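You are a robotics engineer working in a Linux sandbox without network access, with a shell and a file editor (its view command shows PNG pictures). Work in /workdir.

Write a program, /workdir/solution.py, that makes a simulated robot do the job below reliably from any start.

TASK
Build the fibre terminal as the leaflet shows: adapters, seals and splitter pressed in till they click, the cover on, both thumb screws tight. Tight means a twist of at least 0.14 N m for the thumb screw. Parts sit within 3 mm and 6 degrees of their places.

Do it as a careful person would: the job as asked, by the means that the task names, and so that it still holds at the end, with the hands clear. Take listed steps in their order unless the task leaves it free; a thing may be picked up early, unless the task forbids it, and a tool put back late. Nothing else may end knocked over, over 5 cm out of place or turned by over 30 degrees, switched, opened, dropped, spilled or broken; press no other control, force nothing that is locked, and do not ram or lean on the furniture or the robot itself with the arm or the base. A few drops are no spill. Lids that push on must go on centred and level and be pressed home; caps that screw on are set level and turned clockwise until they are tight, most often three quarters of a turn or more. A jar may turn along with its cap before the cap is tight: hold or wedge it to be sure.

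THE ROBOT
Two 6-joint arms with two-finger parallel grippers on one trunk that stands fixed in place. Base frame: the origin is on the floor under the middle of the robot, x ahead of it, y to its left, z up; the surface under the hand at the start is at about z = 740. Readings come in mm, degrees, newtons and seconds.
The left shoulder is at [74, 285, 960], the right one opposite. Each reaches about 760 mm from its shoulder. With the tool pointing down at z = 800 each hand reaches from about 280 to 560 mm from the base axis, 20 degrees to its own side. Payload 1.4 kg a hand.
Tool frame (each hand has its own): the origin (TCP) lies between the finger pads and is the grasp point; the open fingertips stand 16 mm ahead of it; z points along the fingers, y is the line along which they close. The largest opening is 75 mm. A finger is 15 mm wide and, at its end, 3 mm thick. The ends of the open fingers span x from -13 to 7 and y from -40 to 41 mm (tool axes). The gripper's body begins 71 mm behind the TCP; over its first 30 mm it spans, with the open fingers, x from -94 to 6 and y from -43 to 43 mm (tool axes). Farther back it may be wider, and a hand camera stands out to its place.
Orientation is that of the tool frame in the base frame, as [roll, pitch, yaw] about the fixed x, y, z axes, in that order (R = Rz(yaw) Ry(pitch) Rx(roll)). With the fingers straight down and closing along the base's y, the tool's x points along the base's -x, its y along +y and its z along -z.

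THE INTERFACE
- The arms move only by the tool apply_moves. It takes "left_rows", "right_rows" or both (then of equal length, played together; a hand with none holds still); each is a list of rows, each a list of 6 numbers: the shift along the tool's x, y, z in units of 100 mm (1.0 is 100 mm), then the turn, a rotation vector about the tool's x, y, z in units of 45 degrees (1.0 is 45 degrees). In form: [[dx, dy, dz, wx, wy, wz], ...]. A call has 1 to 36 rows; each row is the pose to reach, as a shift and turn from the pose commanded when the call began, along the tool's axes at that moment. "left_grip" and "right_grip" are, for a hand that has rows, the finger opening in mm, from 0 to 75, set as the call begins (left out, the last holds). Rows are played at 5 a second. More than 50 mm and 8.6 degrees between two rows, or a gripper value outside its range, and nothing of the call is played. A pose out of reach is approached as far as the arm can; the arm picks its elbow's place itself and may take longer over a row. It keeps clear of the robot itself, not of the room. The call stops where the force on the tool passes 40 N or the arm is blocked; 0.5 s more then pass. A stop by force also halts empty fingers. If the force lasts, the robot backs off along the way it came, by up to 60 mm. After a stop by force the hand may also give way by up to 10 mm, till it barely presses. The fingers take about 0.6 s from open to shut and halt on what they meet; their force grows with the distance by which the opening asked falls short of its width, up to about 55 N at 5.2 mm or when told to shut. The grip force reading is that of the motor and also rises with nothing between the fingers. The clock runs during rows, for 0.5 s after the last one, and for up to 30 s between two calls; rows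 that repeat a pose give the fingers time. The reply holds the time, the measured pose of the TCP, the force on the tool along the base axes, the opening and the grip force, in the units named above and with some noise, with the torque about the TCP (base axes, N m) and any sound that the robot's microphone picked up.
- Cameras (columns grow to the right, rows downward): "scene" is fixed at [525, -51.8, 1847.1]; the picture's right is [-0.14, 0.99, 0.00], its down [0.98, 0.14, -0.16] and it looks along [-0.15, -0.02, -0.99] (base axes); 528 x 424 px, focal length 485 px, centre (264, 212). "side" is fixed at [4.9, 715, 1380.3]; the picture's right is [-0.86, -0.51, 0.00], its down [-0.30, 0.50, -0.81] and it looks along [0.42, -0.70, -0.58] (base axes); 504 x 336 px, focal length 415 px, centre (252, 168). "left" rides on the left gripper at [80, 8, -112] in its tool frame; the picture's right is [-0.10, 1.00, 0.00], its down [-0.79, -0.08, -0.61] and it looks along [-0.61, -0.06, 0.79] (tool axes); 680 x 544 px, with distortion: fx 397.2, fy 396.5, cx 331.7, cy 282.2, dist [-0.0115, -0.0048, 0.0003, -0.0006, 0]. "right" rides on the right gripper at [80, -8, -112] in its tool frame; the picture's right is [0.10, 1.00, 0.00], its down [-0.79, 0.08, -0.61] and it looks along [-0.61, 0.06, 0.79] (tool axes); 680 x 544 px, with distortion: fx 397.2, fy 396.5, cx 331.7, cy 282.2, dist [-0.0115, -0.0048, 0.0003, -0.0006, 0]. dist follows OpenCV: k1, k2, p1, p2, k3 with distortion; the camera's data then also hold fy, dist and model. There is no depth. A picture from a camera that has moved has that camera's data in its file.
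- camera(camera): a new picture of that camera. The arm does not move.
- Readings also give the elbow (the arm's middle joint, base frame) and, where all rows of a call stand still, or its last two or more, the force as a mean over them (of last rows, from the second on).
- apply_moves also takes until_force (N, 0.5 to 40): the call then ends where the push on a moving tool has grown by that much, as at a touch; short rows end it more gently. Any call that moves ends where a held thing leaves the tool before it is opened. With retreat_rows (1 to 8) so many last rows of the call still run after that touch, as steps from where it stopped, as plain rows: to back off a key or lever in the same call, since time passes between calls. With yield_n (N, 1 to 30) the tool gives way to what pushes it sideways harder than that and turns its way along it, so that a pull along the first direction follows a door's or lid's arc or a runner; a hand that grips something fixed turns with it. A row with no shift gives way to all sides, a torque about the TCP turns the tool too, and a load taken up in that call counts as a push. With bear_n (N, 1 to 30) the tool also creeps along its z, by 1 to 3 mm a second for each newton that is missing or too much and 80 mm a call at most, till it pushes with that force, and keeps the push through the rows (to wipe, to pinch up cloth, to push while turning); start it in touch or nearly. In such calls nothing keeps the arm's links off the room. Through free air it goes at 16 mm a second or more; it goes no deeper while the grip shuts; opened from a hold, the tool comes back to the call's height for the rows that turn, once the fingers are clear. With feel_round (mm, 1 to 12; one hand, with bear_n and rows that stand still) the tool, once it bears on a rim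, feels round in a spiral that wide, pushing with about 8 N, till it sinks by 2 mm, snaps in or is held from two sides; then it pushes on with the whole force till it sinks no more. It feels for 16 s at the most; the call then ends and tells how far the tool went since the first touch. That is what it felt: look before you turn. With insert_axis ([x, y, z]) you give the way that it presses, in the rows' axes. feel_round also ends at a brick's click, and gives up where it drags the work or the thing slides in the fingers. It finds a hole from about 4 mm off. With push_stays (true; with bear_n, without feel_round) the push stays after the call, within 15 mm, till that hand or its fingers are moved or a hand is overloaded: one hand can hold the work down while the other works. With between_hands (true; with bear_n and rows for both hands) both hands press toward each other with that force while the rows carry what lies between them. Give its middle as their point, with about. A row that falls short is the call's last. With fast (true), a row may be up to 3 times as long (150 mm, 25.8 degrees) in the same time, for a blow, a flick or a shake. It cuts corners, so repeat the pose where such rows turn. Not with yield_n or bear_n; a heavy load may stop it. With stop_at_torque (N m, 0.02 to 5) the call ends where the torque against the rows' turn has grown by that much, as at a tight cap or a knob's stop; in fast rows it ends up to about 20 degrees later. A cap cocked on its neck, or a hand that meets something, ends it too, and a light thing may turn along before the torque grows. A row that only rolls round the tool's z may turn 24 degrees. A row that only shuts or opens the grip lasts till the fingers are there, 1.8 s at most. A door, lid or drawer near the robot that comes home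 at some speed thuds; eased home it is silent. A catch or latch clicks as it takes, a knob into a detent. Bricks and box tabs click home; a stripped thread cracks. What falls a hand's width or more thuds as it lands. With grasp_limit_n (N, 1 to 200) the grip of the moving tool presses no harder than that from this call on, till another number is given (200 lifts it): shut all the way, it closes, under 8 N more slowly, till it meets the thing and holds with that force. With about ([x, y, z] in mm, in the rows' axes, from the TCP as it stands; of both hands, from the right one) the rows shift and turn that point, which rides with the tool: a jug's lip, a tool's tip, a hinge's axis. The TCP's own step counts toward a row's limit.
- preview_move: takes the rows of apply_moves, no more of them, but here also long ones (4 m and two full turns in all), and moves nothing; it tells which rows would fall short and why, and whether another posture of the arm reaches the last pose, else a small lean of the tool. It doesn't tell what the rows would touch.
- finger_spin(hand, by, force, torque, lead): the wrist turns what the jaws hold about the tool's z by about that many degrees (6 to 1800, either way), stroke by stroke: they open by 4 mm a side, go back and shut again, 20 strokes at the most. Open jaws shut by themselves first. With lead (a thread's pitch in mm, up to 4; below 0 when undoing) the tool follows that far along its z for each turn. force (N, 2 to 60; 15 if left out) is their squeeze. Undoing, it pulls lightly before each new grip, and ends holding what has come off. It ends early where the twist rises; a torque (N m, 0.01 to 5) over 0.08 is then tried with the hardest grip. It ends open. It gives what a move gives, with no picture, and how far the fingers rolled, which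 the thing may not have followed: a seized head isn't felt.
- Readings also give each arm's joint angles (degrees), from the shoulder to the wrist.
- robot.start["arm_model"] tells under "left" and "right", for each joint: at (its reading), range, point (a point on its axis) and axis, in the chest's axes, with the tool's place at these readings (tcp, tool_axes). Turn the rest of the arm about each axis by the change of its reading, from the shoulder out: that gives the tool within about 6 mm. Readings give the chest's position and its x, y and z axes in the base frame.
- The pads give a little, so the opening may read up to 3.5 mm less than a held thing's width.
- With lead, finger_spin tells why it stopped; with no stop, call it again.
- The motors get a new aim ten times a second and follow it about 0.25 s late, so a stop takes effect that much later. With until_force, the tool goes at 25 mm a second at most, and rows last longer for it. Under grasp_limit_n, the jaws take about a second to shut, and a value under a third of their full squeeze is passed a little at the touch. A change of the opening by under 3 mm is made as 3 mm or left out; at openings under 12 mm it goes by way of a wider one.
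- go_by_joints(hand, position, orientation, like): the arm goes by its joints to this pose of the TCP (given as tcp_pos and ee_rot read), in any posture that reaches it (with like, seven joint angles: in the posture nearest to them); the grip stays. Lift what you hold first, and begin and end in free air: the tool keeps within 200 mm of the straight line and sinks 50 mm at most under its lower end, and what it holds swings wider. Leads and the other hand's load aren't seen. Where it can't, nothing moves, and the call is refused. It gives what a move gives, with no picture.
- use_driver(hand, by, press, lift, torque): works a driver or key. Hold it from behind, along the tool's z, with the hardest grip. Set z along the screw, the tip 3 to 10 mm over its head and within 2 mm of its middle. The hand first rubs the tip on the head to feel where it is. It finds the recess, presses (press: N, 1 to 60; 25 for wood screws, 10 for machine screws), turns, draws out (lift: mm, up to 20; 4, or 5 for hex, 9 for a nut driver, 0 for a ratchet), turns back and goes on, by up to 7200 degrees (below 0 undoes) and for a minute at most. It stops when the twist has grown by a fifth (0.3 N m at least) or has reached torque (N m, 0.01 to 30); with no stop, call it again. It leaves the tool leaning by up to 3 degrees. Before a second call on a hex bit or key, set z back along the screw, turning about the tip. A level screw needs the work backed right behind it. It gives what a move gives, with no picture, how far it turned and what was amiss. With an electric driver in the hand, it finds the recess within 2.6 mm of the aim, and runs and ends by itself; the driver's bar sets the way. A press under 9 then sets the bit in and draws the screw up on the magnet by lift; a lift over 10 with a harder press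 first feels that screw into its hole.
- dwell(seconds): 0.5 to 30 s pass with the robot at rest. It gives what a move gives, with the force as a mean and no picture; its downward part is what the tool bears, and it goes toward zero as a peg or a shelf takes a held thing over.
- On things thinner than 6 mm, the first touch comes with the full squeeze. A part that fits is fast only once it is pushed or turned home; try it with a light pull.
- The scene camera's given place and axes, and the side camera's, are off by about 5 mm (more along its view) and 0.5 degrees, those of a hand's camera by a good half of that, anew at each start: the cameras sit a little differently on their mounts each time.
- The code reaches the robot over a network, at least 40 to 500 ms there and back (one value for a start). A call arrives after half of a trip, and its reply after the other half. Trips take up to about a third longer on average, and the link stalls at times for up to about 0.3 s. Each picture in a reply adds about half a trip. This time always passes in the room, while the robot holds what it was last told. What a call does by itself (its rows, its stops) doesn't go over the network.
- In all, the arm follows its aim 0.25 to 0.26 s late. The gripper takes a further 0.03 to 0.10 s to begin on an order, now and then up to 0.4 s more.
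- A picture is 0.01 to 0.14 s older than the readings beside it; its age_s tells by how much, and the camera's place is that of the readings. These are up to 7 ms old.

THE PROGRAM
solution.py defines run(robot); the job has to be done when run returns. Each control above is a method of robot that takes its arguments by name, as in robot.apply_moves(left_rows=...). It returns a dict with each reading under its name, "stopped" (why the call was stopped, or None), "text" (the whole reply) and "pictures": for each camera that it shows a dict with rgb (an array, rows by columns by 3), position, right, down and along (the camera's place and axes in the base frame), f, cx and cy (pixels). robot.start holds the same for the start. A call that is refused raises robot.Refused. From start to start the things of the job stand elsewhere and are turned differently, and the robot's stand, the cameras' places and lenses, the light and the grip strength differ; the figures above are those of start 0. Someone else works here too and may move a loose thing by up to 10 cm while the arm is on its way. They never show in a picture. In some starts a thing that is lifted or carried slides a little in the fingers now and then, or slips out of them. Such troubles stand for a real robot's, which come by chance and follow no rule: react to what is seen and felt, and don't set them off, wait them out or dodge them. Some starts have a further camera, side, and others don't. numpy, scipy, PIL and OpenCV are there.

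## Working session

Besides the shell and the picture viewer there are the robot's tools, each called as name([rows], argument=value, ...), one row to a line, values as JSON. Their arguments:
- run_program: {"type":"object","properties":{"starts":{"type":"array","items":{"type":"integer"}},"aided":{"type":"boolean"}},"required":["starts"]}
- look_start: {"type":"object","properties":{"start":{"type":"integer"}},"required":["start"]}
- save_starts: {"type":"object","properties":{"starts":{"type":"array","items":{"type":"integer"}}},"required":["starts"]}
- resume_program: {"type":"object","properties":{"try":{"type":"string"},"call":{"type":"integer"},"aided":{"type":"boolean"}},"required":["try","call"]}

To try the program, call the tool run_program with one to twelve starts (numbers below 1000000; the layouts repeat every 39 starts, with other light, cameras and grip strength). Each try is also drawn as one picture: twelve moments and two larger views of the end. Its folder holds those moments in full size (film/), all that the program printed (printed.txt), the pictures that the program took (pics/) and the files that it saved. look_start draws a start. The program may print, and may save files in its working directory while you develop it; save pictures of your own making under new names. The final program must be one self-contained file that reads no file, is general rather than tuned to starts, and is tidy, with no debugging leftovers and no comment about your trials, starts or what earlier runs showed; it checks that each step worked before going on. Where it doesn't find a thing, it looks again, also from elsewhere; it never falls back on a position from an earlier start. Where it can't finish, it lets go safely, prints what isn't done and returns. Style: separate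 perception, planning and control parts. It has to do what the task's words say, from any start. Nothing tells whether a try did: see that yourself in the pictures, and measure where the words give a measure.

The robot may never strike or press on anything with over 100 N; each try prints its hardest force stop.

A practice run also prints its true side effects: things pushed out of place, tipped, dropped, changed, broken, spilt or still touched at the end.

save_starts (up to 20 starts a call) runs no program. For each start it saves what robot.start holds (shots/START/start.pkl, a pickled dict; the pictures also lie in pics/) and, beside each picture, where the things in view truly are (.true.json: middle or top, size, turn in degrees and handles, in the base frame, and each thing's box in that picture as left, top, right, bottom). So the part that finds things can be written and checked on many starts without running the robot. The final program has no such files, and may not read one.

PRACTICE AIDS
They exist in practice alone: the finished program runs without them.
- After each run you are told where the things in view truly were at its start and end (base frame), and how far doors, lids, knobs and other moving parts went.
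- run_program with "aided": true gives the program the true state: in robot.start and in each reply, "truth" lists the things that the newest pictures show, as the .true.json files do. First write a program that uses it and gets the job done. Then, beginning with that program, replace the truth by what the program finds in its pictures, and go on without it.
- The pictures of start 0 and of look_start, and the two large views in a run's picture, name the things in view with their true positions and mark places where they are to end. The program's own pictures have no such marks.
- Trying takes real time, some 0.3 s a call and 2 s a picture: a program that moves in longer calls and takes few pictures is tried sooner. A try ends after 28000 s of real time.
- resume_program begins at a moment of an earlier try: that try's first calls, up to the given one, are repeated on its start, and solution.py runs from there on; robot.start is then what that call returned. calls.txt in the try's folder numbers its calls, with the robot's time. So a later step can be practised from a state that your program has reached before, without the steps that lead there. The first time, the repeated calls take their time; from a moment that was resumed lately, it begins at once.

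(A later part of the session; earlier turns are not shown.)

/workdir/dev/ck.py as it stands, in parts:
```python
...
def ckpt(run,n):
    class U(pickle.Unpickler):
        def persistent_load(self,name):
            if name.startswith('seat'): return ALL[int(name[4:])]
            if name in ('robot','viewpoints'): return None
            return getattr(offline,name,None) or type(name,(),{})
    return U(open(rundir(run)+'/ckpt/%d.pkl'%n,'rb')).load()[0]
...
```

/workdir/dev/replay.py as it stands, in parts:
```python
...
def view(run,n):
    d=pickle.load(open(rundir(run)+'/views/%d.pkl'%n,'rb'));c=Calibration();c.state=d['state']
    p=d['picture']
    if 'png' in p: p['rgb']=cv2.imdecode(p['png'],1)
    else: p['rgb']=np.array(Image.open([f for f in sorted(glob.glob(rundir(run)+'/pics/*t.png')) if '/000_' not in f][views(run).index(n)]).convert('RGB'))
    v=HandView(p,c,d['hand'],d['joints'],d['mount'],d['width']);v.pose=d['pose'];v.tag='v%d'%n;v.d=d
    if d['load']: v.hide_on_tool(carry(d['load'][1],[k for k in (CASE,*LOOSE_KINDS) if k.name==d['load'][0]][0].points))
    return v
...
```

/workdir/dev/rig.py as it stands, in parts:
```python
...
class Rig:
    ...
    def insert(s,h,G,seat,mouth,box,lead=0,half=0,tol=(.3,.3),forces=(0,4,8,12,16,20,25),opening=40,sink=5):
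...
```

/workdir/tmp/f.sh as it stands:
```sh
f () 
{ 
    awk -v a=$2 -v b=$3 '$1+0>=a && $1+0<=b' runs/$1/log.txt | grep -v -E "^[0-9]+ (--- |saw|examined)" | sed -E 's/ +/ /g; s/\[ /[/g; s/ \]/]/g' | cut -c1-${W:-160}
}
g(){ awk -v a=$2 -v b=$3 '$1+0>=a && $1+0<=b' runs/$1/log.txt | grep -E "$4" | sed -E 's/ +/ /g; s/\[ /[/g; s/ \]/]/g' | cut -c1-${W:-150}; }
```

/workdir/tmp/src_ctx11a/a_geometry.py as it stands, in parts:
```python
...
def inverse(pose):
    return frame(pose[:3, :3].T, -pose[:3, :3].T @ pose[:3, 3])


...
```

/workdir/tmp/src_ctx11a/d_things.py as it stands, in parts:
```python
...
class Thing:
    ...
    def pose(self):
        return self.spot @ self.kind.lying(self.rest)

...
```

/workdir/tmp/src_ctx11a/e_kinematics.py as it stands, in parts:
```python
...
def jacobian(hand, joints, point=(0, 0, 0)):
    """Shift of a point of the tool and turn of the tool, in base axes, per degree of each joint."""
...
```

```bash
cd /workdir; cat src/m_planner.py
```

```text
# =============================================================================
# Planning: which hand takes what, how, and by which way
# =============================================================================

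HOVER, YAWS = 48.0, 24
HOP_COST, HIDDEN_COST, FAILURE_COST, STUCK_COST = 3.0, 5.0, 0.8, 1000.0
LEAST_ELBOW = 30.0  # the elbow is not to be straighter than this


def strain(calibration, hand, poses, rise=HOVER):
    """Cost of reaching each tool pose from above; infinite where a joint or the trunk is in the way."""
    joints = calibration.postures(hand, np.stack([poses, raised(poses, rise)]))
    room, elbow = joint_room(joints).min(0), joints[..., 2].min(0)
    ahead = spread_out(poses, HAND_ENDS)[..., 0].min(1) - TRUNK_FRONT
    cost = ((np.maximum(16 - room, 0) / 9) ** 2 + (np.maximum(60 - elbow, 0) / 22) ** 2
            + (np.maximum(40 - elbow, 0) / 5) ** 2 + (np.maximum(20 - ahead, 0) / 14) ** 2)
    return np.where((room > 4) & (elbow > LEAST_ELBOW) & (ahead > 0), cost, np.inf)


def entry_pose(seat, place, held, offset=(0, 0, 0), lead=1.0):
    """Tool pose that puts the held part's toe this far from where it enters, with this share of its lead."""
    toe = shift(-seat.toe)
    return place @ shift(z=seat.mouth) @ shift(*offset) @ toe @ turn(1, -seat.lead * lead) @ inverse(held @ toe)


@dataclass
class Hop:
    """One carry: `take` is the tool's pose over the thing's spot, and `spot` is where the thing is to go."""
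    cost: float
    hand: str
    thing: Thing
    grasp: Grasp
    take: np.ndarray
    spot: np.ndarray
    goal: int = None


class Planner:
    """Plans the carrying of one thing among the others. It is not to be set down on the barred part of the table."""

    def __init__(self, world, thing, barred=False, ignoring=()):
        self.calibration, self.failures, self.thing = world.calibration, world.failures, thing
        self.terrain = Terrain(world, (thing, *ignoring))
        self.terrain.taken |= barred
        self.spot = raised(thing.spot, max(TABLE - thing.spot[2, 3], 0))

    def effort(self, hand, poses, opening, care=1.0):
        """Cost of each tool pose: that of reaching it, and more where the hand has little room."""
        cost = strain(self.calibration, hand, poses)
        poses = raised(poses, 4 * (1 - care))
        for points, least, wanted in ((finger_points(opening), (2, 0.3), (8, 0.3)), (BODY, (8, 4), (16, 10))):
            for (margin, height), fine in ((least, np.inf), (wanted, 1.2)):
                able = np.flatnonzero(cost < np.inf)
                cost[able[self.terrain.clearance(poses[able], points, margin) < height]] += fine
        return cost

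    def table_effort(self, hand, poses, opening):
        """The same at a thing on the table, and more where something stands between it and the hand's camera."""
        cost = self.effort(hand, poses, opening)
        able = np.flatnonzero(cost < np.inf)
        cost[able[self.terrain.clearance(poses[able], SIGHT_LINE, 2) < -2]] += HIDDEN_COST
        return cost

    def staging_spots(self):
        """Places for the thing, each in all turns, and for each rest the vacant ones among them.

        They are the places nearest to both shoulders, those nearest to either, and the roomiest.
        """
        kind, terrain = self.thing.kind, self.terrain

        def vacant(points, rest):
            spots = (np.array([shift(*point, TABLE) for point in points]).reshape(-1, 1, 4, 4) @ turns(YAWS))
            spots = spots.reshape(-1, 4, 4)
            return spots, terrain.vacant(spots, kind, rest, 10 if kind.pattern else 20) & rest.stable

        points = GRID[::5, ::5][(terrain.ground & ~terrain.taken)[::5, ::5]]
        points = points[vacant(points, self.thing.rest)[1].reshape(-1, YAWS).any(1)]
        reaches = np.array([np.linalg.norm(points - shoulder(hand)[:2], axis=1) for hand in SIDES])
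        room = cv2.distanceTransform(np.uint8(~terrain.taken), cv2.DIST_L2, 5)[cells(points)] * CELL
        chosen = []
        for merit, spacing in ((reaches.max(0), 22), (np.abs(reaches.min(0) - 400), 45),
                               (np.maximum(reaches.min(0), 470) - np.minimum(room, 120), 45)):
            for _ in range(22):
                if np.any(merit < np.inf):
                    chosen.append(points[merit.argmin()])
                    merit = np.where(np.linalg.norm(points - chosen[-1], axis=1) < spacing, np.inf, merit)
        return vacant(chosen, self.thing.rest)[0], {rest: vacant(chosen, rest)[1] for rest in kind.rests}

    def _efforts_at(self, hand, spots, vacant, tool, opening):
        cost = np.full(len(spots), np.inf)
        cost[vacant] = self.table_effort(hand, spots[vacant] @ tool, opening)
        return cost

    def _goal_efforts(self, hand, grasp, goals, seats, later):
        if seats is not None and not grasp.exact:
            return np.full(len(goals), np.inf)
        tools = goals @ grasp.give
        cost = strain(self.calibration, hand, tools) if later else self.effort(hand, tools, grasp.opening)
        if seats is None:
            return cost
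        entries = np.array([entry_pose(seat, goal, grasp.held) for seat, goal in zip(seats, goals)])
        return np.maximum(cost, strain(self.calibration, hand, entries, 30))

    @cached_property
    def takes(self):
        """For each hand and grasp, the cost of taking the thing in each of its alike turns."""
        spots = self.spot @ turns(self.thing.rest.twins)
        return {(hand, grasp): self.table_effort(hand, spots @ grasp.take, grasp.opening) + grasp.cost
                + FAILURE_COST * self.failures[hand, grasp]
                for hand in SIDES for grasp in GRASPS[self.thing.kind] if grasp.start == self.thing.rest}

    @property
    def can_take(self):
        return any(np.any(costs < np.inf) for costs in self.takes.values())

    def next_hop(self, goals, seats=None, later=False):
        """The first hop of the cheapest way onto any of the goal spots, or None.

        Seats say how each goal is entered. Goals that are for later are not gone to at once.
        """
        onward = {}
        for hand, grasp in itertools.product(SIDES, GRASPS[self.thing.kind]):
            cost = self._goal_efforts(hand, grasp, goals, seats, later)
            onward[hand, grasp] = cost.min(), goals[cost.argmin()], int(cost.argmin())
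        if later:
            onward = self._staged(onward)
        elif self._first_hop(onward).cost > HOP_COST:
            staged = self._staged(onward)
            onward = {choice: min(onward[choice], staged[choice], key=lambda way: way[0]) for choice in onward}
        hop = self._first_hop(onward)
        return hop if hop.cost < np.inf else None

    def _first_hop(self, onward):
        hand, grasp = min(self.takes, key=lambda choice: self.takes[choice].min() + onward[choice][0])
        (cost, spot, goal), takes = onward[hand, grasp], self.takes[hand, grasp]
        twin = turns(len(takes))[takes.argmin()]
        return Hop(cost + takes.min(), hand, self.thing, grasp, twin @ grasp.take, spot, goal)

    def _staged(self, direct):
        """For each hand and grasp, the cheapest way on that sets the thing down at least once more."""
        spots, vacant = self.staging_spots()
        staged, takes, gives = dict.fromkeys(direct, (np.inf, None, None)), {}, {}
        for hand, grasp in direct:
            takes[hand, grasp] = self._efforts_at(hand, spots, vacant[grasp.start], grasp.take, grasp.opening)
            gives[hand, grasp] = (takes[hand, grasp] if grasp.give is grasp.take else
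                                  self._efforts_at(hand, spots, vacant[grasp.end], grasp.give, grasp.opening))
        carrying = HOP_COST + np.linalg.norm(spots[:, :2, 3] - self.thing.middle[:2], axis=1) / 1000
        for _ in range(3 if len(spots) else 0):
            from_spot = {rest: np.full(len(spots), np.inf) for rest in self.thing.kind.rests}
            for (hand, grasp), cost in takes.items():
                cost = 1.5 * cost + grasp.cost + min(direct[hand, grasp][0], staged[hand, grasp][0])
                alike = cost.reshape(-1, grasp.start.twins, YAWS // grasp.start.twins).min(1)
                from_spot[grasp.start] = np.minimum(from_spot[grasp.start], np.tile(alike, grasp.start.twins).ravel())
            for (hand, grasp), cost in gives.items():
                cost = cost + carrying + from_spot[grasp.end]
                staged[hand, grasp] = cost.min(), spots[cost.argmin()], None
        return staged

    def hop_into(self, landmark, seats, later=False):
        """The first hop toward any of these seats; its goal is then an index into them."""
        twins = turns(self.thing.kind.rests[0].twins)
        hop = self.next_hop(np.concatenate([landmark @ seat.place @ twins for seat in seats]),
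                            [seat for seat in seats for _ in twins], later)
        return hop if hop is None or hop.goal is None else replace(hop, goal=hop.goal // len(twins))

    def place_to_leave(self, hand, grasp):
        """The best vacant spot for the thing as it is held now, how it will lie there and the tool's pose; or None."""
        spots, vacant = self.staging_spots()
        rest, give = (grasp.end, grasp.give) if grasp.end.stable else (grasp.start, grasp.take)
        cost = self._efforts_at(hand, spots, vacant[rest], give, grasp.opening)
        cost += np.linalg.norm(spots[:, :2, 3] - self.thing.middle[:2], axis=1) / 200
        return (spots[cost.argmin()], rest, give) if np.any(cost < np.inf) else None


def plan_hop(world, things, seats, landmark, barred=False, later=False):
    """The best next hop that brings one of these things toward one of the seats; else one that makes room for it."""
    hops = [Planner(world, thing, barred).hop_into(landmark, seats, later) for thing in things]
    if any(hops):
        return min(filter(None, hops), key=lambda hop: hop.cost)
    for thing in things:
        near = [other for other in world.loose if other is not thing and other.kind in GRASPS
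                and np.linalg.norm(other.middle - thing.middle) < 260]
        for other in sorted(near, key=lambda other: np.linalg.norm(other.middle - thing.middle)):
            freed = Planner(world, thing, barred, [other]).hop_into(landmark, seats, later)
            if freed:
                hand = carry(thing.spot @ freed.take, np.r_[BODY, finger_points(75)])
                hop = Planner(world, other, barred | grown(footprint(hand), 10)).hop_into(
                    landmark, seats_of(other.kind), later=True)
                if hop:
                    return hop
    return None


def screwing_pose(place, yaw=0.0):
    """The tool upright on the head of a screw that stands at this place."""
    return pointing_down(carry(place, (0, 0, 22 + FINGERTIP)), yaw)


def screwing_plan(world, seat):
    """The hand that can turn a screw by the longest strokes, and the yaws at which these begin and end."""
    plans, place = [], world.case.spot @ seat.place
    for hand in SIDES:
        yaws = heading(place[:3, 3] - shoulder(hand)) + np.arange(120, -121, -5)
        able = strain(world.calibration, hand, np.array([screwing_pose(place, yaw) for yaw in yaws]), 30) < 2.5
        runs = [list(run) for good, run in itertools.groupby(range(len(yaws)), able.__getitem__) if good]
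        plans += [(len(run), hand, (yaws[run[0]], yaws[run[-1]])) for run in runs if len(run) > 10]
    if not plans:
        raise Trouble("no hand can turn the screw")
    return max(plans)[1:]


def pushing_plan(world, seat):
    """The hand that can best press on a part's top with its shut fingertips, and its pose in the case's frame."""
    top = carry(seat.place, (0, 0, seat.kind.points[:, 2].max()))
    poses = np.array([pointing_down(top, yaw, tilt) @ shift(z=-FINGERTIP) for tilt in (0, 15, 30) for yaw in range(0, 360, 30)])
    costs = {hand: strain(world.calibration, hand, world.case.spot @ poses) + np.arange(len(poses)) // 12 for hand in SIDES}
    hand = min(costs, key=lambda hand: costs[hand].min())
    if costs[hand].min() == np.inf:
        raise Trouble(f"no hand can press on the {seat.kind.name}")
    return hand, poses[costs[hand].argmin()]


def work_cost(world, spots):
    """A rough measure of how awkward the work would be with the case on each of these spots."""
    total = np.zeros(len(spots))
    for seat in world.unfilled(itertools.chain(*STEPS)):
        lying, costs = world.of_kind(seat.kind), []
        near_hand = "left" if lying and np.mean([thing.middle[1] for thing in lying]) > 0 else "right"
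        for hand, twin, grasp in itertools.product(SIDES, turns(min(seat.kind.rests[0].twins, 8)), GRASPS[seat.kind]):
            if grasp.exact:
                cost = strain(world.calibration, hand, spots @ (seat.place @ twin @ grasp.give))
                if seat.lead:
                    entries = spots @ entry_pose(seat, seat.place @ twin, grasp.held)
                    cost = np.maximum(cost, strain(world.calibration, hand, entries, 30))
                costs.append(cost + grasp.cost + HOP_COST * (hand != near_hand) * (3 if seat.kind.pattern else 1))
        total += np.min(costs, 0)
        if seat.kind is SCREW:
            heads = spots @ screwing_pose(seat.place)
            total += np.min([np.sort([strain(world.calibration, hand, heads @ twin, 25) for twin in turns(12)], 0)[5]
                             for hand in SIDES], 0)
    return total


def moving_hop(world, spot, in_way):
    """The next hop toward having the case on a spot: one that clears a thing away, else one of the case."""
    if not in_way:
        return Planner(world, world.case).next_hop(spot[None])
    barred = grown(footprint(carry(spot, CASE.points)), 10)
    return plan_hop(world, in_way[:1], seats_of(in_way[0].kind), spot, barred, later=True)


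def rehearse(world, spot=None, in_way=()):
    """The cost of the rest of the job, played through in the mind, where the case is first moved to this spot."""
    world, total = world.copy(), 0.0
    for _ in range(0 if spot is None else len(in_way) + 4):
        hop = moving_hop(world, spot, [thing for thing in in_way if thing in world.loose])
        if hop is None:
            return np.inf
        world.imagine(hop)
        total += hop.cost + HOP_COST * (3 if hop.thing.kind is CASE else 1)
        if hop.goal is not None:
            break
    for step in STEPS:
        for _ in range(4 * len(step) + 2):
            things, seats = world.of_kind(step[0].kind), world.unfilled(step)
            hop = plan_hop(world, things, seats, world.case.spot) if seats else None
            if hop is None:
                break
            world.imagine(hop, seats)
            total += hop.cost + HOP_COST * (2 if hop.thing.kind.pattern else 1)
        total += STUCK_COST * min(len(things), len(seats))
    return total


def case_place(world):
    """A spot that makes the work easier than where the case stands, or None; and the things in its way."""
    case = world.case
    movable = [thing for thing in world.loose if thing.kind in GRASPS and Planner(world, thing).can_take]
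    spots = np.concatenate([shift(*point, TABLE) @ turns(YAWS) for point in lattice((320, -320), (540, 160), 20)])
    planner = Planner(world, case, ignoring=movable)
    spots = spots[planner.terrain.vacant(spots, CASE, CASE.rests[0], 14)]
    under = np.zeros((len(spots), len(movable)), bool)
    for k, thing in enumerate(movable):
        offsets = box_points(thing.points)[None, :, :2] - spots[:, None, :2, 3]
        under[:, k] = np.all(np.abs(offsets @ spots[:, :2, :2]) < [95 + 24, 70 + 24], -1).any(1)
    carrying = np.min([takes.min() + strain(world.calibration, hand, spots @ grasp.give)
                       for (hand, grasp), takes in planner.takes.items()], 0)
    rough = np.minimum(carrying, 3 * HOP_COST) + work_cost(world, spots)
    rough += under @ [HOP_COST * (2 if thing.kind.pattern else 0.8) for thing in movable]
    plans = [(rehearse(world), None, [])]
    while np.any(rough < np.inf) and len(plans) <= (4 if min(plan[0] for plan in plans) < STUCK_COST else 12):
        spot, moved = spots[rough.argmin()], world.copy()
        moved.calibration.place_landmark(spot)
        in_way = [thing for thing, covered in zip(movable, under[rough.argmin()])
                  if covered or not Planner(moved, thing).can_take]
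        plans.append((rehearse(world, spot, in_way), spot, in_way))
        trace("case place", rough=rough.min(), cost=plans[-1][0], present=plans[0][0], at=spot[:2, 3], yaw=heading(spot[:3, 0]))  # DEV
        rough[(np.linalg.norm(spots[:, :3, 3] - spot[:3, 3], axis=1) < 50) & (spots[:, :3, 0] @ spot[:3, 0] > 0.9)] = np.inf
    return min(plans, key=lambda plan: plan[0])[1:]


def route(world, hand, start, goal, points, without=()):
    """Joint waypoints from one posture to another that keep these points of the hand clear of everything."""
    terrain, up = Terrain(world, without), -np.eye(6)[1]

    def drawn_in(joints):
        hub = backward(hand, pointing_down(shoulder(hand) + [370, 0, -70]))
        return np.r_[np.clip(joints[0], -35, 35), hub[1:5], np.clip(joints[5], -90, 90)]

    def room(waypoints):
        legs = [np.linspace(a, b, 3 + int(np.abs(b - a).max() / 4)) for a, b in zip([start, *waypoints], waypoints)]
        poses = np.array([world.calibration.tool(hand, joints) for joints in np.concatenate(legs)])
        left = np.minimum(terrain.clearance(poses, points, 12),
                          spread_out(poses, HAND_ENDS)[..., 0].min(1) - TRUNK_FRONT + 15)
        return left.min() - min(15, left[0] - 1, left[-1] - 1)

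    ways = [[goal]] + [[start + lift * up, goal + lift * up, goal] for lift in (4, 9, 16)]
    ways += [[start + lift * up, drawn_in(start), drawn_in(goal), goal + lift * up, goal] for lift in (0, 8)]
    return next((way for way in ways if room(way) >= 0), None) or max(ways, key=room)


class Viewpoints:
    """Poses from which a hand can look at the table, of which each is used once."""

    POINTS = np.c_[lattice((230, -490), (730, 510), 20), np.zeros(26 * 51) + TABLE + 8]

    def __init__(self, view):
        self.hand, self.lens = view.hand, view
        base, side = shoulder(self.hand), SIDES[self.hand]
        self.poses = np.array([pointing_down((x, y * side, z), heading((x - base[0], y * side - base[1])) + yaw, tilt)
                               for x, y, z in lattice((270, -430, 835), (570, 110, 955), 60)
                               for yaw in (-75, -35, 0, 35, 75) for tilt in (-20, 0, 20, 40)])
        self.poses = self.poses[joint_room(backward(self.hand, self.poses)) > 8]
        self.unused = np.ones(len(self.poses), bool)

    def usable(self, world):
        able = self.unused & (strain(world.calibration, self.hand, self.poses, 0) < 1)
        points = np.concatenate([BODY, finger_points(75)[:8]])
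        return np.flatnonzero(able)[Terrain(world).clearance(self.poses[able], points, 36) > 30]

    def showing(self, which, points):
        """For each of these poses, which of the points it shows from above and near enough."""
        cameras = self.poses[which] @ self.lens.mount
        rays = (points - cameras[:, None, :3, 3]).astype(np.float32)
        local, distance = rays @ cameras[:, :3, :3].astype(np.float32), np.linalg.norm(rays, axis=2)
        return ((distance < 420) & (np.minimum(local[..., 2], -rays[..., 2]) > 0.62 * distance)
                & self.lens.shows(self.lens.project(local), self.roomy, 35))

    @cached_property
    def roomy(self):
        return cv2.dilate(self.lens.hidden, np.ones((61, 61), np.uint8))

    def of_case(self, world, count):
        """Poses that show the case well, in postures that differ as much as may be, in a handy order."""
        which = self.usable(world)
        share = self.showing(which, box_points(world.case.points)[::3]).mean(1)
        which = which[np.argsort(-share)][:max(np.sum(share > 0.7 * share.max()), count)]
        joints, chosen = backward(self.hand, self.poses[which]), [0]
        apart = np.linalg.norm(joints[:, None] - joints, axis=2)
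        while len(chosen) < count:
            chosen.append(apart[chosen].min(0).argmax())
        for k in range(1, count):
            chosen[k:] = sorted(chosen[k:], key=lambda other: apart[chosen[k - 1], other])
        self.unused[which[chosen]] = False
        return self.poses[which[chosen]]

    def best(self, world, interest):
        """The pose that shows most of what is of interest among POINTS: its worth, its index and what it shows."""
        which = self.usable(world)
        shown = self.showing(which, self.POINTS)
        best = (shown @ interest).argmax()
        return shown[best] @ interest, which[best], shown[best]
```

```bash
cd /workdir; cat src/k_grasps.py src/g_sight.py; . tmp/f.sh; W=150; for r in 038_start13 042_start38 042_start66 039_start28 042_start44; do echo == $r; n=$(grep -n "HOP cover" runs/$r/log.txt | tail -1 | cut -d: -f2 | cut -d' ' -f1); m=$(grep "in seat cover" runs/$r/log.txt | tail -1 | cut -d' ' -f1); g $r $n $m "tap|centred|press|in seat|level|HOP"; done
```

```text
# =============================================================================
# Planning: the ways to take hold of each kind of thing
# =============================================================================

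FINGERTIP, TIP_HALF_WIDTH, FINGER_ROOM = 16.0, 5.6, 12.0


@dataclass(frozen=True)
class Pinch:
    """A hold on a thing at rest: the fingers close along y turned by `yaw`, their axis runs through `point`,
    and their lowest corner is `tips` high. An exact hold is fit for seating the thing."""
    roll: int
    yaw: float
    width: float
    point: tuple
    tips: float = 1.5
    exact: bool = False

    def tool(self, yaw, tilt, steepest=None):
        lean = np.radians(abs(tilt) if steepest is None else steepest)
        depth = (self.point[2] - self.tips - TIP_HALF_WIDTH * np.sin(lean)) / np.cos(lean)
        return pointing_down(self.point, self.yaw + yaw, tilt) @ shift(z=depth - FINGERTIP)


@dataclass(frozen=True, eq=False)
class Grasp:
    """The tool's pose over the spots where a thing is taken and given up, and the thing's pose in the tool frame."""
    start: Rest
    end: Rest
    take: np.ndarray
    give: np.ndarray
    held: np.ndarray
    width: float
    cost: float
    exact: bool = False
    askew: bool = False

    @property
    def opening(self):
        return min(self.width + FINGER_ROOM * (2 if self.askew else 1), 75.0)


PINCHES = {
    CASE: [Pinch(0, 90, 3, (-93.5, 0, 28), 14), Pinch(0, 90, 3, (93.5, 0, 28), 14), Pinch(0, 0, 3, (0, 68.5, 28), 14)],
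    COVER: [Pinch(0, 0, 14, (0, 0, 28), 18, True), Pinch(0, 90, 44, (0, 0, 28), 18)],
    DECK: [Pinch(0, 0, 52, (0, 0, 8), 2, True)],
    ADAPTER: [Pinch(0, 0, 27.4, (0, 0, 7), 1.5, True), Pinch(0, 90, 21.6, (0, 0, 6))],
    SPOOL: [Pinch(0, 0, 43, (0, 0, 14), 3, True), Pinch(0, 0, 43, (0, 0, 16), 9)],
    CAPSULE: [Pinch(0, 0, 20, (0, 0, 14), 9.5, True), Pinch(90, 90, 20, (0, 0, 10), 3), Pinch(180, 90, 20, (0, 0, 9))],
    SPLITTER: [Pinch(0, 0, 22, (0, 0, 12.5), 8, True), Pinch(0, 90, 70, (0, 0, 11), 6),
               Pinch(90, 90, 70, (0, 0, 11), 3), Pinch(180, 90, 70, (0, 0, 7.75))],
    SEAL: [Pinch(0, 0, 13.3, (0, 0, 10), 4, True), Pinch(90, 90, 21.8, (0, 0, 6.65)), Pinch(90, 0, 16.5, (0, 0, 6.65))],
    SCREW: [Pinch(90, 90, 21.5, (0, 0, 10.7), 4), Pinch(90, 90, 21.5, (0, -5.5, 10.7), 6),
            Pinch(90, 0, 30, (0, 9.2, 10.7), 4), Pinch(180, 90, 21.5, (0, 0, 6.5)), Pinch(64, 90, 21.5, (0, 0, 11.7), 4)],
}
TILTS = (0, 12, -12, 24, -24, 35, -35, 45, 52)
# Tilts at which a thing that was rolled is set down, or seated. One that is set down drops the last degrees by itself.
FLIPS, FULL_FLIPS, DROP = (-32, -27, -37, 40, 45, 35), (-45, -50, -55, 53, 58), 18
# A camera that sees a part from the side can't tell well whether it is over its seat.
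GRAZING_COST, SIDE_ON_COST = 3.0, 9.0


def carrying_grasps(kind, rest, pinch, yaw):
    for tilt in TILTS:
        tool, exact = pinch.tool(yaw, tilt), pinch.exact and abs(tilt) < 30
        cost = (tilt / (18 if exact else 30)) ** 2 + (0 if pinch is PINCHES[kind][0] else 1 if pinch.width < 60 else 2)
        cost += GRAZING_COST * (exact and tilt + seats_of(kind)[0].lead > 40)
        held = inverse(tool) @ kind.lying(rest)
        yield Grasp(rest, rest, tool, tool, held, pinch.width, cost, exact)
        if tilt == 45 and pinch.width < 45 and rest.twins <= 2 and kind is not CASE:
            for skew in (-25, 25):
                yield Grasp(rest, rest, pinch.tool(yaw + skew, tilt), tool, held, pinch.width, cost + 5, askew=True)


def flipping_grasps(kind, rest, pinch, yaw):
    """Grasps that roll the thing about the fingers' closing axis by up to a quarter turn toward upright."""
    end = next(other for other in kind.rests if other.roll == max(rest.roll - 90, 0))
    for second in FLIPS if end.stable else FULL_FLIPS:
        first = second - np.sign(second) * (rest.roll - end.roll - DROP * end.stable)
        take, give = pinch.tool(yaw, first), pinch.tool(yaw, second, abs(first))
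        pose = give @ inverse(take) @ kind.lying(rest)
        if abs(angle_between(pose[:3, 2], Z) - end.roll) < 30:
            give = turn(2, 180 if pose[1, 2] > 0.5 else 0) @ raised(give, -carry(pose, kind.points)[:, 2].min())
            held = inverse(take) @ kind.lying(rest) if end.stable else inverse(give)
            cost = 0.02 * abs(abs(first) - 40) + SIDE_ON_COST * (second > 0 and not end.stable)
            yield Grasp(rest, end, take, give, held, pinch.width, cost, exact=not end.stable)


def grasps_of(kind):
    for pinch in PINCHES[kind]:
        rest = next(rest for rest in kind.rests if rest.roll == pinch.roll)
        for yaw in (0, 180) if rest.twins == 1 or rest.roll else (0,):
            yield from carrying_grasps(kind, rest, pinch, yaw)
            if rest.roll and pinch.yaw == 90 and not any(pinch.point[:2]):
                yield from flipping_grasps(kind, rest, pinch, yaw)


GRASPS = {kind: list(grasps_of(kind)) for kind in PINCHES}
# =============================================================================
# Perception: the cameras on the hands
# =============================================================================

MOUNTS = {"left": from_twist([79.9, 7.9, -112, -28.456, -31.376, 91.767]),
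          "right": from_twist([79.9, -7.6, -111.6, -30.569, -27.724, 81.097])}
# Sections of a finger: z, its two ends in x, and its thickness.
FINGER = ((16, -5.7, 5.5, 2.8), (1.5, -19, 6.3, 4.9), (-12.7, -27.6, 6.5, 7.5), (-58, -55, 7.5, 26), (-71, -60, 7.5, 26))


def find_mount(hand, picture, opening):
    """The camera's true pose in the tool frame, from how it sees the open fingers."""
    view, fingers, given = View(picture), finger_shape(opening), inverse(MOUNTS[hand])
    view.hidden[400:] = 1
    cov = spread([3.5, 3.5, 3.5, 0.4, 0.4, 0.4], MOUNTS[hand])
    starts = [start for depth in (-8, -4, 0, 4, 8) for start in slide(view, fingers, shift(z=depth) @ given, 30, keep=2)]
    starts.sort(key=lambda start: -start[0])
    fits = [refine(view, fingers, frame(given[:3, :3], pose[:3, 3]), given, cov, (8, 6, 4, 3, 2, 1.5, 1.5))
            for _, pose in starts[:3]]
    best = max(fits, key=lambda fit: fit.quality)
    return inverse(best.pose)


class HandView(View):
    """A picture from a hand, with the posture that it was taken in."""

    def __init__(self, picture, calibration, hand, joints, mount, opening):
        super().__init__(picture)
        self.hand, self.joints, self.mount = hand, joints, mount
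        self.tag = ""  # DEV
        self.pose = calibration.tool(hand, joints) @ mount
        for side, pair in itertools.product((-1, 1), zip(FINGER, FINGER[1:])):
            self.hide_on_tool([(x, side * (opening / 2 + out), z) for z, *ends, thickness in pair
                               for x in ends for out in (0, thickness)])
        self.hide_on_tool(corners((-94, -60, -100), (7, 60, -61)))
        self.hidden[470:] = 1

    def hide_on_tool(self, points):
        self.hide(carry(inverse(self.mount), points))

    def look_past(self, load):
        """Mask what a held thing hides, and bring back the contrast of what shows through it."""
        for piece in load.kind.opaque:
            self.hide_on_tool(carry(load.pose, piece))
        behind = np.zeros_like(self.hidden)
        self.hide(carry(inverse(self.mount), load.points), 0, behind)
        veiled = behind > self.hidden
        if veiled.any():
            self.smooth[veiled] = np.maximum(3 * self.smooth[veiled] - 2 * np.median(self.smooth[veiled], 0), 0)


class Load:
    """A thing between the fingers. Its pose is in the tool frame."""

    def __init__(self, kind, grasp, pose):
        self.kind, self.grasp, self.pose, self.measured = kind, grasp, pose, False

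    @property
    def points(self):
        return carry(self.pose, self.kind.points)

    @property
    def crooked(self):
        """Whether it has turned between the fingers by more than the hand should make up for."""
        return gap(self.pose, self.grasp.held)[1] > 16

    def _refit(self, view, doubt):
        """The pose that the picture shows and its quality, given the deviations along the tool's axes."""
        middle = carry(self.pose, (0, 0, self.kind.rests[0].height))
        cov = spread(doubt, inverse(self.pose) @ shift(*middle))
        fit = search(view, self.kind.shape, [inverse(view.mount) @ self.pose], cov, 4 + 4 * doubt[0])
        return view.mount @ fit.pose, fit.quality

    def track(self, view):
        """Measure the pose at the first look. Later it is changed only where another one fits clearly better."""
        if not self.measured:
            self.pose, self.measured = self._refit(view, (1.5, 0.4, 0.5, 0.5, 2, 0.5))[0], True
        known = inverse(view.mount) @ self.pose
        unmoved = refine(view, self.kind.shape, known, known, spread([0.01] * 6), (1.5,)).quality
        seen, quality = self._refit(view, (2.5, 0.5, 2.0, 0.7, 5, 0.7))
        if quality > max(unmoved + 0.15, 0.45):
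            self.pose = seen
        trace("held", self.kind.name, view.tag, q=quality, unmoved=unmoved, off=pose_error(self.pose, self.grasp.held), seen=pose_error(seen, self.grasp.held))  # DEV
== 038_start13
513 in seat deck q=0.92 n=200 off=[0.2 0.62 -0.1 0.17 0.24 0.11] top=0.31
513 HOP cover left cost=2.53 at=[513.45 282.01 752.29] rolls=[0 0] tilt=24.0 askew=False goal=0 to=[443.18 -99.46]
536 tap nudge=[0. 2.5] after=[0.75 3.61 -5.67]
550 centred after=[0.68 1.15 -6.65]
552 press force=4 off=[0.87 0.1 -1.75] read=[-4.5 3.5 1.8] heard=None
553 press force=8 off=[0.32 0.58 -2.69] read=[-2.8 1.8 6.4] heard=None
554 pressed offset=[2.2 3.64 0.64] clicked=False entered=True
555 level spread=1.16
558 in seat cover q=0.88 n=262 off=[0.88 3.84 0.2 0.25 0.11 -0.12] top=0.69
558 HOP screw right cost=0.0 at=[355.57 52.82 751.14] rolls=[90 0] tilt=40.0 askew=False goal=0 to=[444.6 -33.51]
== 042_start38
790 HOP cover left cost=1.43 at=[567.58 270.92 753.62] rolls=[0 0] tilt=-12.0 askew=False goal=0 to=[420.3 -82.83]
818 tap nudge=[0. 2.5] after=[-0.61 1.7 -4.24]
822 centred after=[-0.45 -1.1 -5.86]
824 press force=4 off=[0.49 0.47 -0.61] read=[-2.5 2.5 3.2] heard=None
825 press force=8 off=[0.5 1.22 -1.93] read=[-2.3 1.5 7.] heard=None
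826 pressed offset=[-0.44 -2.72 0.56] clicked=False entered=True
828 level spread=0.6
832 in seat cover q=0.89 n=301 off=[0.49 2.54 -0.39 0.14 0.17 0.03] top=0.06
832 HOP screw right cost=0.0 at=[408.47 -240.97 751.72] rolls=[90 0] tilt=40.0 askew=False goal=0 to=[438.28 -17.53]
== 042_start66
739 in seat deck q=0.86 n=242 off=[-0.96 -0.72 0.32 -0.22 -0.13 0.01] top=0.6
739 HOP cover left cost=0.44 at=[548.56 239.69 752.31] rolls=[0 0] tilt=12.0 askew=False goal=0 to=[417.08 78.93]
762 tap nudge=[0. 2.5] after=[0.3 1.02 -4.76]
778 centred after=[-0.26 1.45 -5.11]
780 press force=4 off=[-0.05 -0.07 -0.54] read=[2.2 -0.8 2.2] heard=None
781 press force=8 off=[-0.18 0.05 -0.88] read=[-1.4 1.2 5.8] heard=None
782 pressed offset=[0.1 2.5 0.65] clicked=False entered=True
784 level spread=0.66
788 in seat cover q=0.92 n=272 off=[-0.14 1.81 0.25 -0.22 0.02 0.06] top=0.55
788 HOP screw left cost=0.0 at=[339.95 -208.54 750.98] rolls=[90 0] tilt=40.0 askew=False goal=0 to=[434.58 144.21]
== 039_start28
603 HOP cover left cost=1.78 at=[588.74 300.25 753.08] rolls=[0 0] tilt=24.0 askew=False goal=0 to=[418.85 -97.34]
633 tap nudge=[0. 2.5] after=[-0.17 2.12 -3.87]
648 centred after=[0.37 0.16 -3.4]
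650 press force=4 off=[1.13 0.98 -1.05] read=[2.5 -3.7 4.] heard=None
651 press force=8 off=[0.93 1.6 -2.26] read=[-5. 5.1 5.2] heard=None
652 pressed offset=[0.6 2.06 0.31] clicked=False entered=True
653 level spread=1.27
656 in seat cover q=0.91 n=276 off=[0.82 2.05 -0.13 0.26 0.02 -0.04] top=0.23
656 HOP screw left cost=1.08 at=[333.4 225.11 753.29] rolls=[90 0] tilt=35.0 askew=False goal=0 to=[401.89 -31.86]
== 042_start44
1026 HOP cover right cost=2.88 at=[608.53 -239.92 751.73] rolls=[0 0] tilt=-24.0 askew=False goal=0 to=[451.47 -155.12]
1063 tap nudge=[0. 2.5] after=[0.04 3.71 -0.45]
1082 tap nudge=[0.99 2.5] after=[0.69 0.68 -2.55]
1097 tap nudge=[-0.99 2.5] after=[-1.08 0.47 -1.63]
1105 tap nudge=[0.5 4.] after=[-0.01 4.42 0.78]
1116 tap nudge=[-0.5 1.] after=[-0.5 -1.85 -5.51]
1129 tap nudge=[-0.5 4.] after=[-0.83 3.92 0.03]
1137 tap nudge=[0.5 1.] after=[0.69 -0.44 -4.76]
1153 centred after=[0.07 0.59 -3.39]
1155 press force=4 off=[0.82 -1.34 -0.34] read=[3.5 1.1 1.8] heard=None
1156 press force=8 off=[0.31 -2.09 -1.53] read=[-0.4 -0.4 6.1] heard=None
1157 pressed offset=[0.91 1.07 0.18] clicked=False entered=True
1159 level spread=0.68
1163 in seat cover q=0.89 n=294 off=[0.05 -0.52 0.11 0.23 0.12 -0.03] top=0.59
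1163 HOP screw right cost=0.0 at=[434.75 -329.87 751.96] rolls=[90 0] tilt=40.0 askew=False goal=0 to=[451.72 -224.37]
```

```bash
cd /workdir; ls runs/042_start73; sed -n '976,982p;1170,1183p' runs/042_start73/calls.txt | cut -c1-260; cat dev/ck.py | head -60; cat dev/replay.py | head -50
```

```text
calls.txt
ckpt
film
film.png
log.txt
pics
printed.txt
solution.py
views
976 1366.7 s apply_moves
977 1368.4 s apply_moves
978 1370.1 s apply_moves
979 1370.9 s apply_moves
980 1372.6 s apply_moves
981 1373.5 s go_by_joints
982 1379.7 s apply_moves
1170 1639.5 s dwell
1171 1639.7 s camera
1172 1645.9 s apply_moves
1173 1646.8 s go_by_joints
1174 1651.2 s apply_moves
1175 1652.3 s dwell
1176 1653.5 s dwell
1177 1653.7 s camera
1178 1655.4 s apply_moves
1179 1656.5 s apply_moves
1180 1658.4 s apply_moves
1181 1660.0 s apply_moves
1182 1660.9 s go_by_joints
1183 1662.5 s apply_moves
import sys; sys.path.insert(0,'/workdir/dev')
from replay import *
ALL=list(itertools.chain(*STEPS))
def ckpt(run,n):
    class U(pickle.Unpickler):
        def persistent_load(self,name):
            if name.startswith('seat'): return ALL[int(name[4:])]
            if name in ('robot','viewpoints'): return None
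            return getattr(offline,name,None) or type(name,(),{})
    return U(open(rundir(run)+'/ckpt/%d.pkl'%n,'rb')).load()[0]
def show(job):
    w=job.world;print('case',w.case.spot[:2,3],round(heading(w.case.spot[:3,0])),'lost',w.case_lost)
    for t in w.loose: print(' ',t.kind.name,t.rest.roll,t.middle.round(),round(heading(t.spot[:3,0])),'d%.1f'%t.doubt)
def truth_at(run,n):
    d=pickle.load(open(rundir(run)+'/views/%d.pkl'%n,'rb'))
    for t in d['truth']:
        if t['name'] in KIND: print('  T',KIND[t['name']].name,t['centre'],t['yaw'],t['tilt'])
import sys; sys.path.insert(0,'/workdir/dev')
from offline import *
import offline
from PIL import Image
def rundir(run): return (glob.glob('/workdir/runs/%s'%run)+glob.glob('/workdir/runs/%s*'%run))[0]
def picture(run,n):
    f=glob.glob(rundir(run)+'/pics/%03d_*.png'%n)[0];p=json.load(open(f[:-4]+'.json'));p['rgb']=np.array(Image.open(f).convert('RGB'));return p
def views(run): return sorted(int(os.path.basename(f)[:-4]) for f in glob.glob(rundir(run)+'/views/*.pkl'))
def view(run,n):
    d=pickle.load(open(rundir(run)+'/views/%d.pkl'%n,'rb'));c=Calibration();c.state=d['state']
    p=d['picture']
    if 'png' in p: p['rgb']=cv2.imdecode(p['png'],1)
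    else: p['rgb']=np.array(Image.open([f for f in sorted(glob.glob(rundir(run)+'/pics/*t.png')) if '/000_' not in f][views(run).index(n)]).convert('RGB'))
    v=HandView(p,c,d['hand'],d['joints'],d['mount'],d['width']);v.pose=d['pose'];v.tag='v%d'%n;v.d=d
    if d['load']: v.hide_on_tool(carry(d['load'][1],[k for k in (CASE,*LOOSE_KINDS) if k.name==d['load'][0]][0].points))
    return v
def bgr(v): return np.ascontiguousarray(v.rgb.astype(np.uint8)[:,:,::-1])
from viz import overlay
KN={k.name:k for k in (CASE,*LOOSE_KINDS)}
def held_crop(run,n,r=70,S=3,g=0.7,mark=True):
    v=view(run,n);d=v.d;k=KN[d['load'][0]];P=inverse(v.mount)@d['load'][1];c=v.project(carry(P,k.points)).mean(0)
    v=HandView(d['picture'],Calibration(),d['hand'],d['joints'],d['mount'],d['width']);v.pose=d['pose']
    im=overlay(vars(offline),v,[(k.shape,P)] if mark else [],S,(c[0]-r,c[1]-r,c[0]+r,c[1]+r),g);cv2.putText(im,str(n),(3,16),0,0.6,(0,0,255));return im
```

```bash
cd /workdir; grep -h "REPLY.*stopped=stopped" runs/03[3-9]*/log.txt runs/04*/log.txt | wc -l; grep "REPLY.*stopped=[^N]" runs/03[3-9]*/log.txt runs/04*/log.txt | cut -c1-170; python - <<'E'
import glob,re
for d in sorted(glob.glob('runs/03[7-9]*')+glob.glob('runs/04*')):
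    L=open(d+'/log.txt').read().splitlines()
    out=[];on=False
    for l in L:
        if ' HOP ' in l:
            on='screw' in l and 'goal=None' not in l
            if on: out.append('|')
        if on and ' tap ' in l: out.append('t')
        if on and ' pressed ' in l: out.append('p' if 'entered=False' in l else 'P')
    print(d,''.join(out))
E
```

```text
20
runs/033_start1/log.txt:545 REPLY heard=None stopped=stopped in row 5 (left hand): the held thing left the tool; the commanded pose is now the measured one
runs/033_start1/log.txt:655 REPLY heard=None stopped=stopped in row 21 (left hand): the held thing left the tool; the commanded pose is now the measured one
runs/033_start18/log.txt:469 REPLY heard=None stopped=stopped in row 2 (left hand): the force on the tool passed its limit at 40 N (the readings are from after the stop);
runs/033_start18/log.txt:470 REPLY heard=None stopped=stopped in row 3 (left hand): the force on the tool passed its limit at 40 N (the readings are from after the stop);
runs/034_start25/log.txt:521 REPLY heard=None stopped=stopped in row 9 (right hand): the arm was blocked; the commanded pose is now the measured one
runs/035_start3/log.txt:1594 REPLY heard=None stopped=stopped in row 4 (right hand): the arm was blocked (forearm on something outside); the commanded pose is now the mea
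runs/038_start20/log.txt:515 REPLY heard=None stopped=stopped in row 6 (left hand): the held thing left the tool; the commanded pose is now the measured one
runs/039_start23/log.txt:622 REPLY heard=None stopped=stopped in row 6 (right hand): the held thing left the tool; the commanded pose is now the measured one
runs/039_start27/log.txt:715 REPLY heard=None stopped=stopped in row 6 (left hand): the held thing left the tool; the commanded pose is now the measured one
runs/040_start31/log.txt:614 REPLY heard=None stopped=stopped in row 5 (left hand): the held thing left the tool; the commanded pose is now the measured one
runs/040_start34/log.txt:256 REPLY heard=None stopped=stopped in row 17 (right hand): the arm was blocked (hand on something outside); the commanded pose is now the measu
runs/040_start34/log.txt:258 REPLY heard=None stopped=stopped in row 3 (right hand): the force on the tool passed its limit at 40 N (the readings are from after the stop)
runs/040_start34/log.txt:260 REPLY heard=None stopped=stopped in row 4 (right hand): the force on the tool passed its limit at 40 N (the readings are from after the stop)
runs/040_start34/log.txt:262 REPLY heard=None stopped=stopped in row 4 (right hand): the force on the tool passed its limit at 40 N (the readings are from after the stop)
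runs/042_start44/log.txt:208 REPLY heard=None stopped=stopped in row 5 (left hand): the held thing left the tool; the commanded pose is now the measured one
runs/042_start44/log.txt:787 REPLY heard=thud stopped=stopped in row 4 (right hand): the held thing left the tool; the commanded pose is now the measured one
runs/042_start44/log.txt:987 REPLY heard=None stopped=stopped in row 5 (right hand): the held thing left the tool; the commanded pose is now the measured one
runs/042_start73/log.txt:979 REPLY heard=None stopped=stopped in row 1 (left hand): the force on the tool passed its limit at 40 N (the readings are from after the stop);
runs/042_start73/log.txt:1178 REPLY heard=None stopped=stopped in row 2 (right hand): the force on the tool passed its limit at 40 N (the readings are from after the stop
runs/042_start73/log.txt:1179 REPLY heard=None stopped=stopped in row 1 (right hand): the force on the tool passed its limit at 40 N (the readings are from after the stop
runs/037_start10 |tpppppppppppppppptpppppppppppppppptttttP|tP
runs/037_start11 
runs/037_start2 
runs/037_start4 |tP||tP
runs/037_start7 |tP|tP
runs/037_start8 |tP|||tP
runs/038_start13 |||ttpppppppppppP|ttttpP
runs/038_start15 |tP|tttP
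runs/038_start16 |tP|tP
runs/038_start17 ||tP|tP
runs/038_start20 ||||||tP|tP
runs/038_start21 |tP|tttP
runs/039_start22 |tP|tP
runs/039_start23 |tP|tP
runs/039_start24 |tP|tP
runs/039_start26 |tP|tttP
runs/039_start27 ||tP
runs/039_start28 |tP|ttpP
runs/040_start29 |tP|tP
runs/040_start31 |tP|||||ttPttpppP
runs/040_start32 |tP|tP
runs/040_start34 |||ttttP|||tP
runs/040_start35 |tP|tP
runs/040_start36 Traceback (most recent call last):
  File "<stdin>", line 3, in <module>
FileNotFoundError: [Errno 2] No such file or directory: 'runs/041_start34/log.txt'
```

```bash
cd /workdir; python - <<'E'
import sys; sys.path.insert(0,'dev')
from ck import *
np.set_printoptions(linewidth=200,suppress=True,precision=1)
for n in (956,968,985,1049,1171,1177,1185):
    v=view('042_start73',n);d=v.d
    J=jacobian(d['hand'],d['joints'],(0,0,0))
    print(n,d['hand'],d['joints'],(v.pose@inverse(v.mount))[:3,3], 'sv',np.linalg.svd(np.degrees(J[:3,:3]))[1])
j=ckpt('042_start73',1182); print(j.hands['right'].arm.reply)
j=ckpt('042_start73',991); print(j.hands['left'].arm.reply)
E
cat runs/042_start73/printed.txt; cat src/e_kinematics.py; ls runs/042_start73/film
```

```text
956 left [ 41.4  56.4  58.1  49.1  72.2 -44.5] [438.9 -57.9 815.2] sv [643.5 525.9 163.2]
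968 left [ 41.5  57.4  58.5  47.4  72.  -44.5] [440.5 -60.4 805.6] sv [650.4 528.6 162.9]
985 left [ 27.7  29.9 104.6  23.5 100.8  28.4] [437.9 119.6 821.2] sv [596.5 423.3 185.1]
1049 right [ 29.8  35.5  95.5  29.1  67.4 -60.1] [442.5 -61.5 809.4] sv [618.2 460.1 186.3]
1171 left [  64.3   67.3   49.1   49.7  138.1 -104.3] [ 437.8 -130.5  852.5] sv [647.9 569.7 119.2]
1177 right [37.4 63.9 33.6 72.7 88.4 26.2] [451.3  13.9 849.9] sv [584.1 510.  137.6]
1185 right [35.6 63.8 32.7 71.6 88.6 44.8] [468.7  20.4 854.3] sv [602.4 526.6 134. ]
{'stopped': None, 'time_s': 1660.9, 'left_tcp_pos': [298.8, 451.4, 950.4], 'left_ee_rot': [179.9, -0.2, -179.8], 'left_force': [0.1, 0.0, 0.5], 'left_ft_torque': [-0.05, -0.05, -0.03], 'left_grip_width': 74.9, 'left_grasp_force': 0.0, 'left_joint angles': [-28.1, 11.0, 0.0, 99.3, 69.8, 90.2, -27.9], 'left_elbow': [122.0, 333.2, 1219.1], 'right_tcp_pos': [459.0, 27.9, 834.7], 'right_ee_rot': [174.1, 8.2, -169.3], 'right_force': [-9.9, -6.9, -0.7], 'right_ft_torque': [0.02, -0.09, 0.08], 'right_grip_width': 50.6, 'right_grasp_force': 0.1, 'right_joint angles': [36.7, 66.0, 0.0, 35.4, 68.6, 88.3, 25.7], 'right_elbow': [268.9, -144.1, 1066.9], 'chest position': [0.0, 0.2, 960.0], 'chest axes': [[1.0, 0.0, 0.0], [0.0, 1.0, 0.0], [0.0, 0.0, 1.0]], 'stops so far': '3, the hardest at 40 N'}
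{'stopped': None, 'time_s': 1391.0, 'left_tcp_pos': [445.9, 111.2, 830.6], 'left_ee_rot': [-179.1, 25.9, -177.7], 'left_force': [0.1, -0.6, -1.0], 'left_mean force': [0.04, 0.17, -1.03], 'left_ft_torque': [-0.05, 0.0, 0.0], 'left_grip_width': 25.4, 'left_grasp_force': 0.1, 'left_joint angles': [28.0, 29.4, 0.0, 103.4, 24.0, 101.9, 27.6], 'left_elbow': [192.1, 230.1, 1190.0], 'right_tcp_pos': [299.6, -449.2, 949.8], 'right_ee_rot': [-179.9, 0.2, 179.9], 'right_force': [-0.5, -0.4, -0.5], 'right_mean force': [0.14, 0.21, 0.27], 'right_ft_torque': [0.01, 0.03, -0.02], 'right_grip_width': 74.9, 'right_grasp_force': 0.1, 'right_joint angles': [-27.7, 10.7, 0.0, 99.7, 69.4, 90.0, -27.6], 'right_elbow': [120.8, -332.1, 1218.9], 'chest position': [0.0, 0.2, 960.0], 'chest axes': [[1.0, 0.0, 0.0], [0.0, 1.0, 0.0], [0.0, 0.0, 1.0]], 'stops so far': '1, the hardest at 40 N'}
The right hand is not free yet: the right arm stopped short: stopped in row 1 (right hand): the force on the tool passed its limit at 40 N (the readings are from after the stop); the commanded pose is now the measured one.
Giving up: the fingers did not close on the screw's head.
Not done: tighten screw (2 left)
# =============================================================================
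# Kinematics. Joint vectors hold the six moving joints, shoulder first.
# =============================================================================

SIDES = {"left": -1, "right": 1}
JOINT_LOW = np.array([-148.0, -88, 18, -88, 2, -118])
JOINT_HIGH = np.array([173.0, 118, 150, 88, 178, 118])
JOINT_STIFFNESS = np.array([80.0, 80, 80, 10, 10, 10])  # N m a radian
UPPER_ARM, FOREARM, WRIST, TOOL = 264.0, (245.0, 60.0), 74.0, (44.0, 166.3)


def shoulder(hand):
    return np.array([60.0, -300.0 * SIDES[hand], 960.0])


def joint_frames(hand, joints):
    """The frame after each joint, and last the tool's."""
    side = SIDES[hand]
    links = (shift(*shoulder(hand)) @ turn(2, side * joints[0]),
             shift(20) @ turn(1, joints[1]),
             shift(z=UPPER_ARM) @ turn(1, joints[2] - 90),
             shift(FOREARM[0], 0, FOREARM[1]) @ turn(1, joints[3] - 90),
             shift(z=-WRIST) @ turn(0, side * (90 - joints[4])),
             turn(2, -side * joints[5]),
             shift(-TOOL[0], 0, -TOOL[1]) @ turn(1, 180))
    return list(itertools.accumulate(links, np.matmul))


def forward(hand, joints):
    return joint_frames(hand, joints)[-1]


def jacobian(hand, joints, point=(0, 0, 0)):
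    """Shift of a point of the tool and turn of the tool, in base axes, per degree of each joint."""
    *frames, tool = joint_frames(hand, joints)
    side = SIDES[hand]
    axes = np.array([sign * at[:3, axis] for at, axis, sign
                     in zip(frames, (2, 1, 1, 1, 0, 2), (side, 1, 1, 1, -side, -side))])
    levers = carry(tool, point) - np.array([at[:3, 3] for at in frames])
    return np.r_[np.radians(np.cross(axes, levers)).T, axes.T]


def backward(hand, poses):
    """Joint angles for one tool pose or a stack of them; beyond reach the elbow reads as overstretched."""
    side, axes = SIDES[hand], poses[..., :3, :3] * [-1, 1, -1]
    wrist = poses[..., :3, 3] + axes @ [TOOL[0], 0, TOOL[1]] - shoulder(hand)
    swing = np.arctan2(wrist[..., 1], wrist[..., 0])
    cos, sin = np.cos(swing)[..., None], np.sin(swing)[..., None]
    ahead, across = cos * axes[..., 0, :] + sin * axes[..., 1, :], cos * axes[..., 1, :] - sin * axes[..., 0, :]
    pitch = np.arctan2(ahead[..., 2], axes[..., 2, 2])
    lean, roll = -np.arcsin(np.clip(across[..., 2], -1, 1)), np.arctan2(across[..., 0], across[..., 1])
    out = np.hypot(wrist[..., 0], wrist[..., 1]) + WRIST * np.sin(pitch) - 20
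    up, forearm = wrist[..., 2] + WRIST * np.cos(pitch), np.hypot(*FOREARM)
    stretch = (out ** 2 + up ** 2 - UPPER_ARM ** 2 - forearm ** 2) / (2 * UPPER_ARM * forearm)
    bend = np.arccos(np.clip(stretch, -1, 1))
    lift = np.arctan2(out, up) - np.arctan2(forearm * np.sin(bend), UPPER_ARM + forearm * np.cos(bend))
    elbow = bend + np.arctan2(FOREARM[1], FOREARM[0]) - np.maximum(stretch - 1, 0)
    return np.degrees(np.stack([side * swing, lift, elbow, pitch + np.pi - lift - elbow,
                                np.pi / 2 - side * lean, -side * roll], -1))


def joint_room(joints):
    """Degrees left to the nearest joint limit."""
    return np.minimum(joints - JOINT_LOW, JOINT_HIGH - joints).min(-1)


def pointing_down(position, yaw=0.0, tilt=0.0):
    """Tool pose with the fingers down and the camera on the -x side, tilted away from it, then turned."""
    return planar(*position, yaw) @ turn(1, 180 - tilt)
00_0s.png
01_45s.png
02_99s.png
03_197s.png
04_307s.png
05_471s.png
06_715s.png
07_881s.png
08_1085s.png
09_1337s.png
10_1646s.png
11_1948s.png
```

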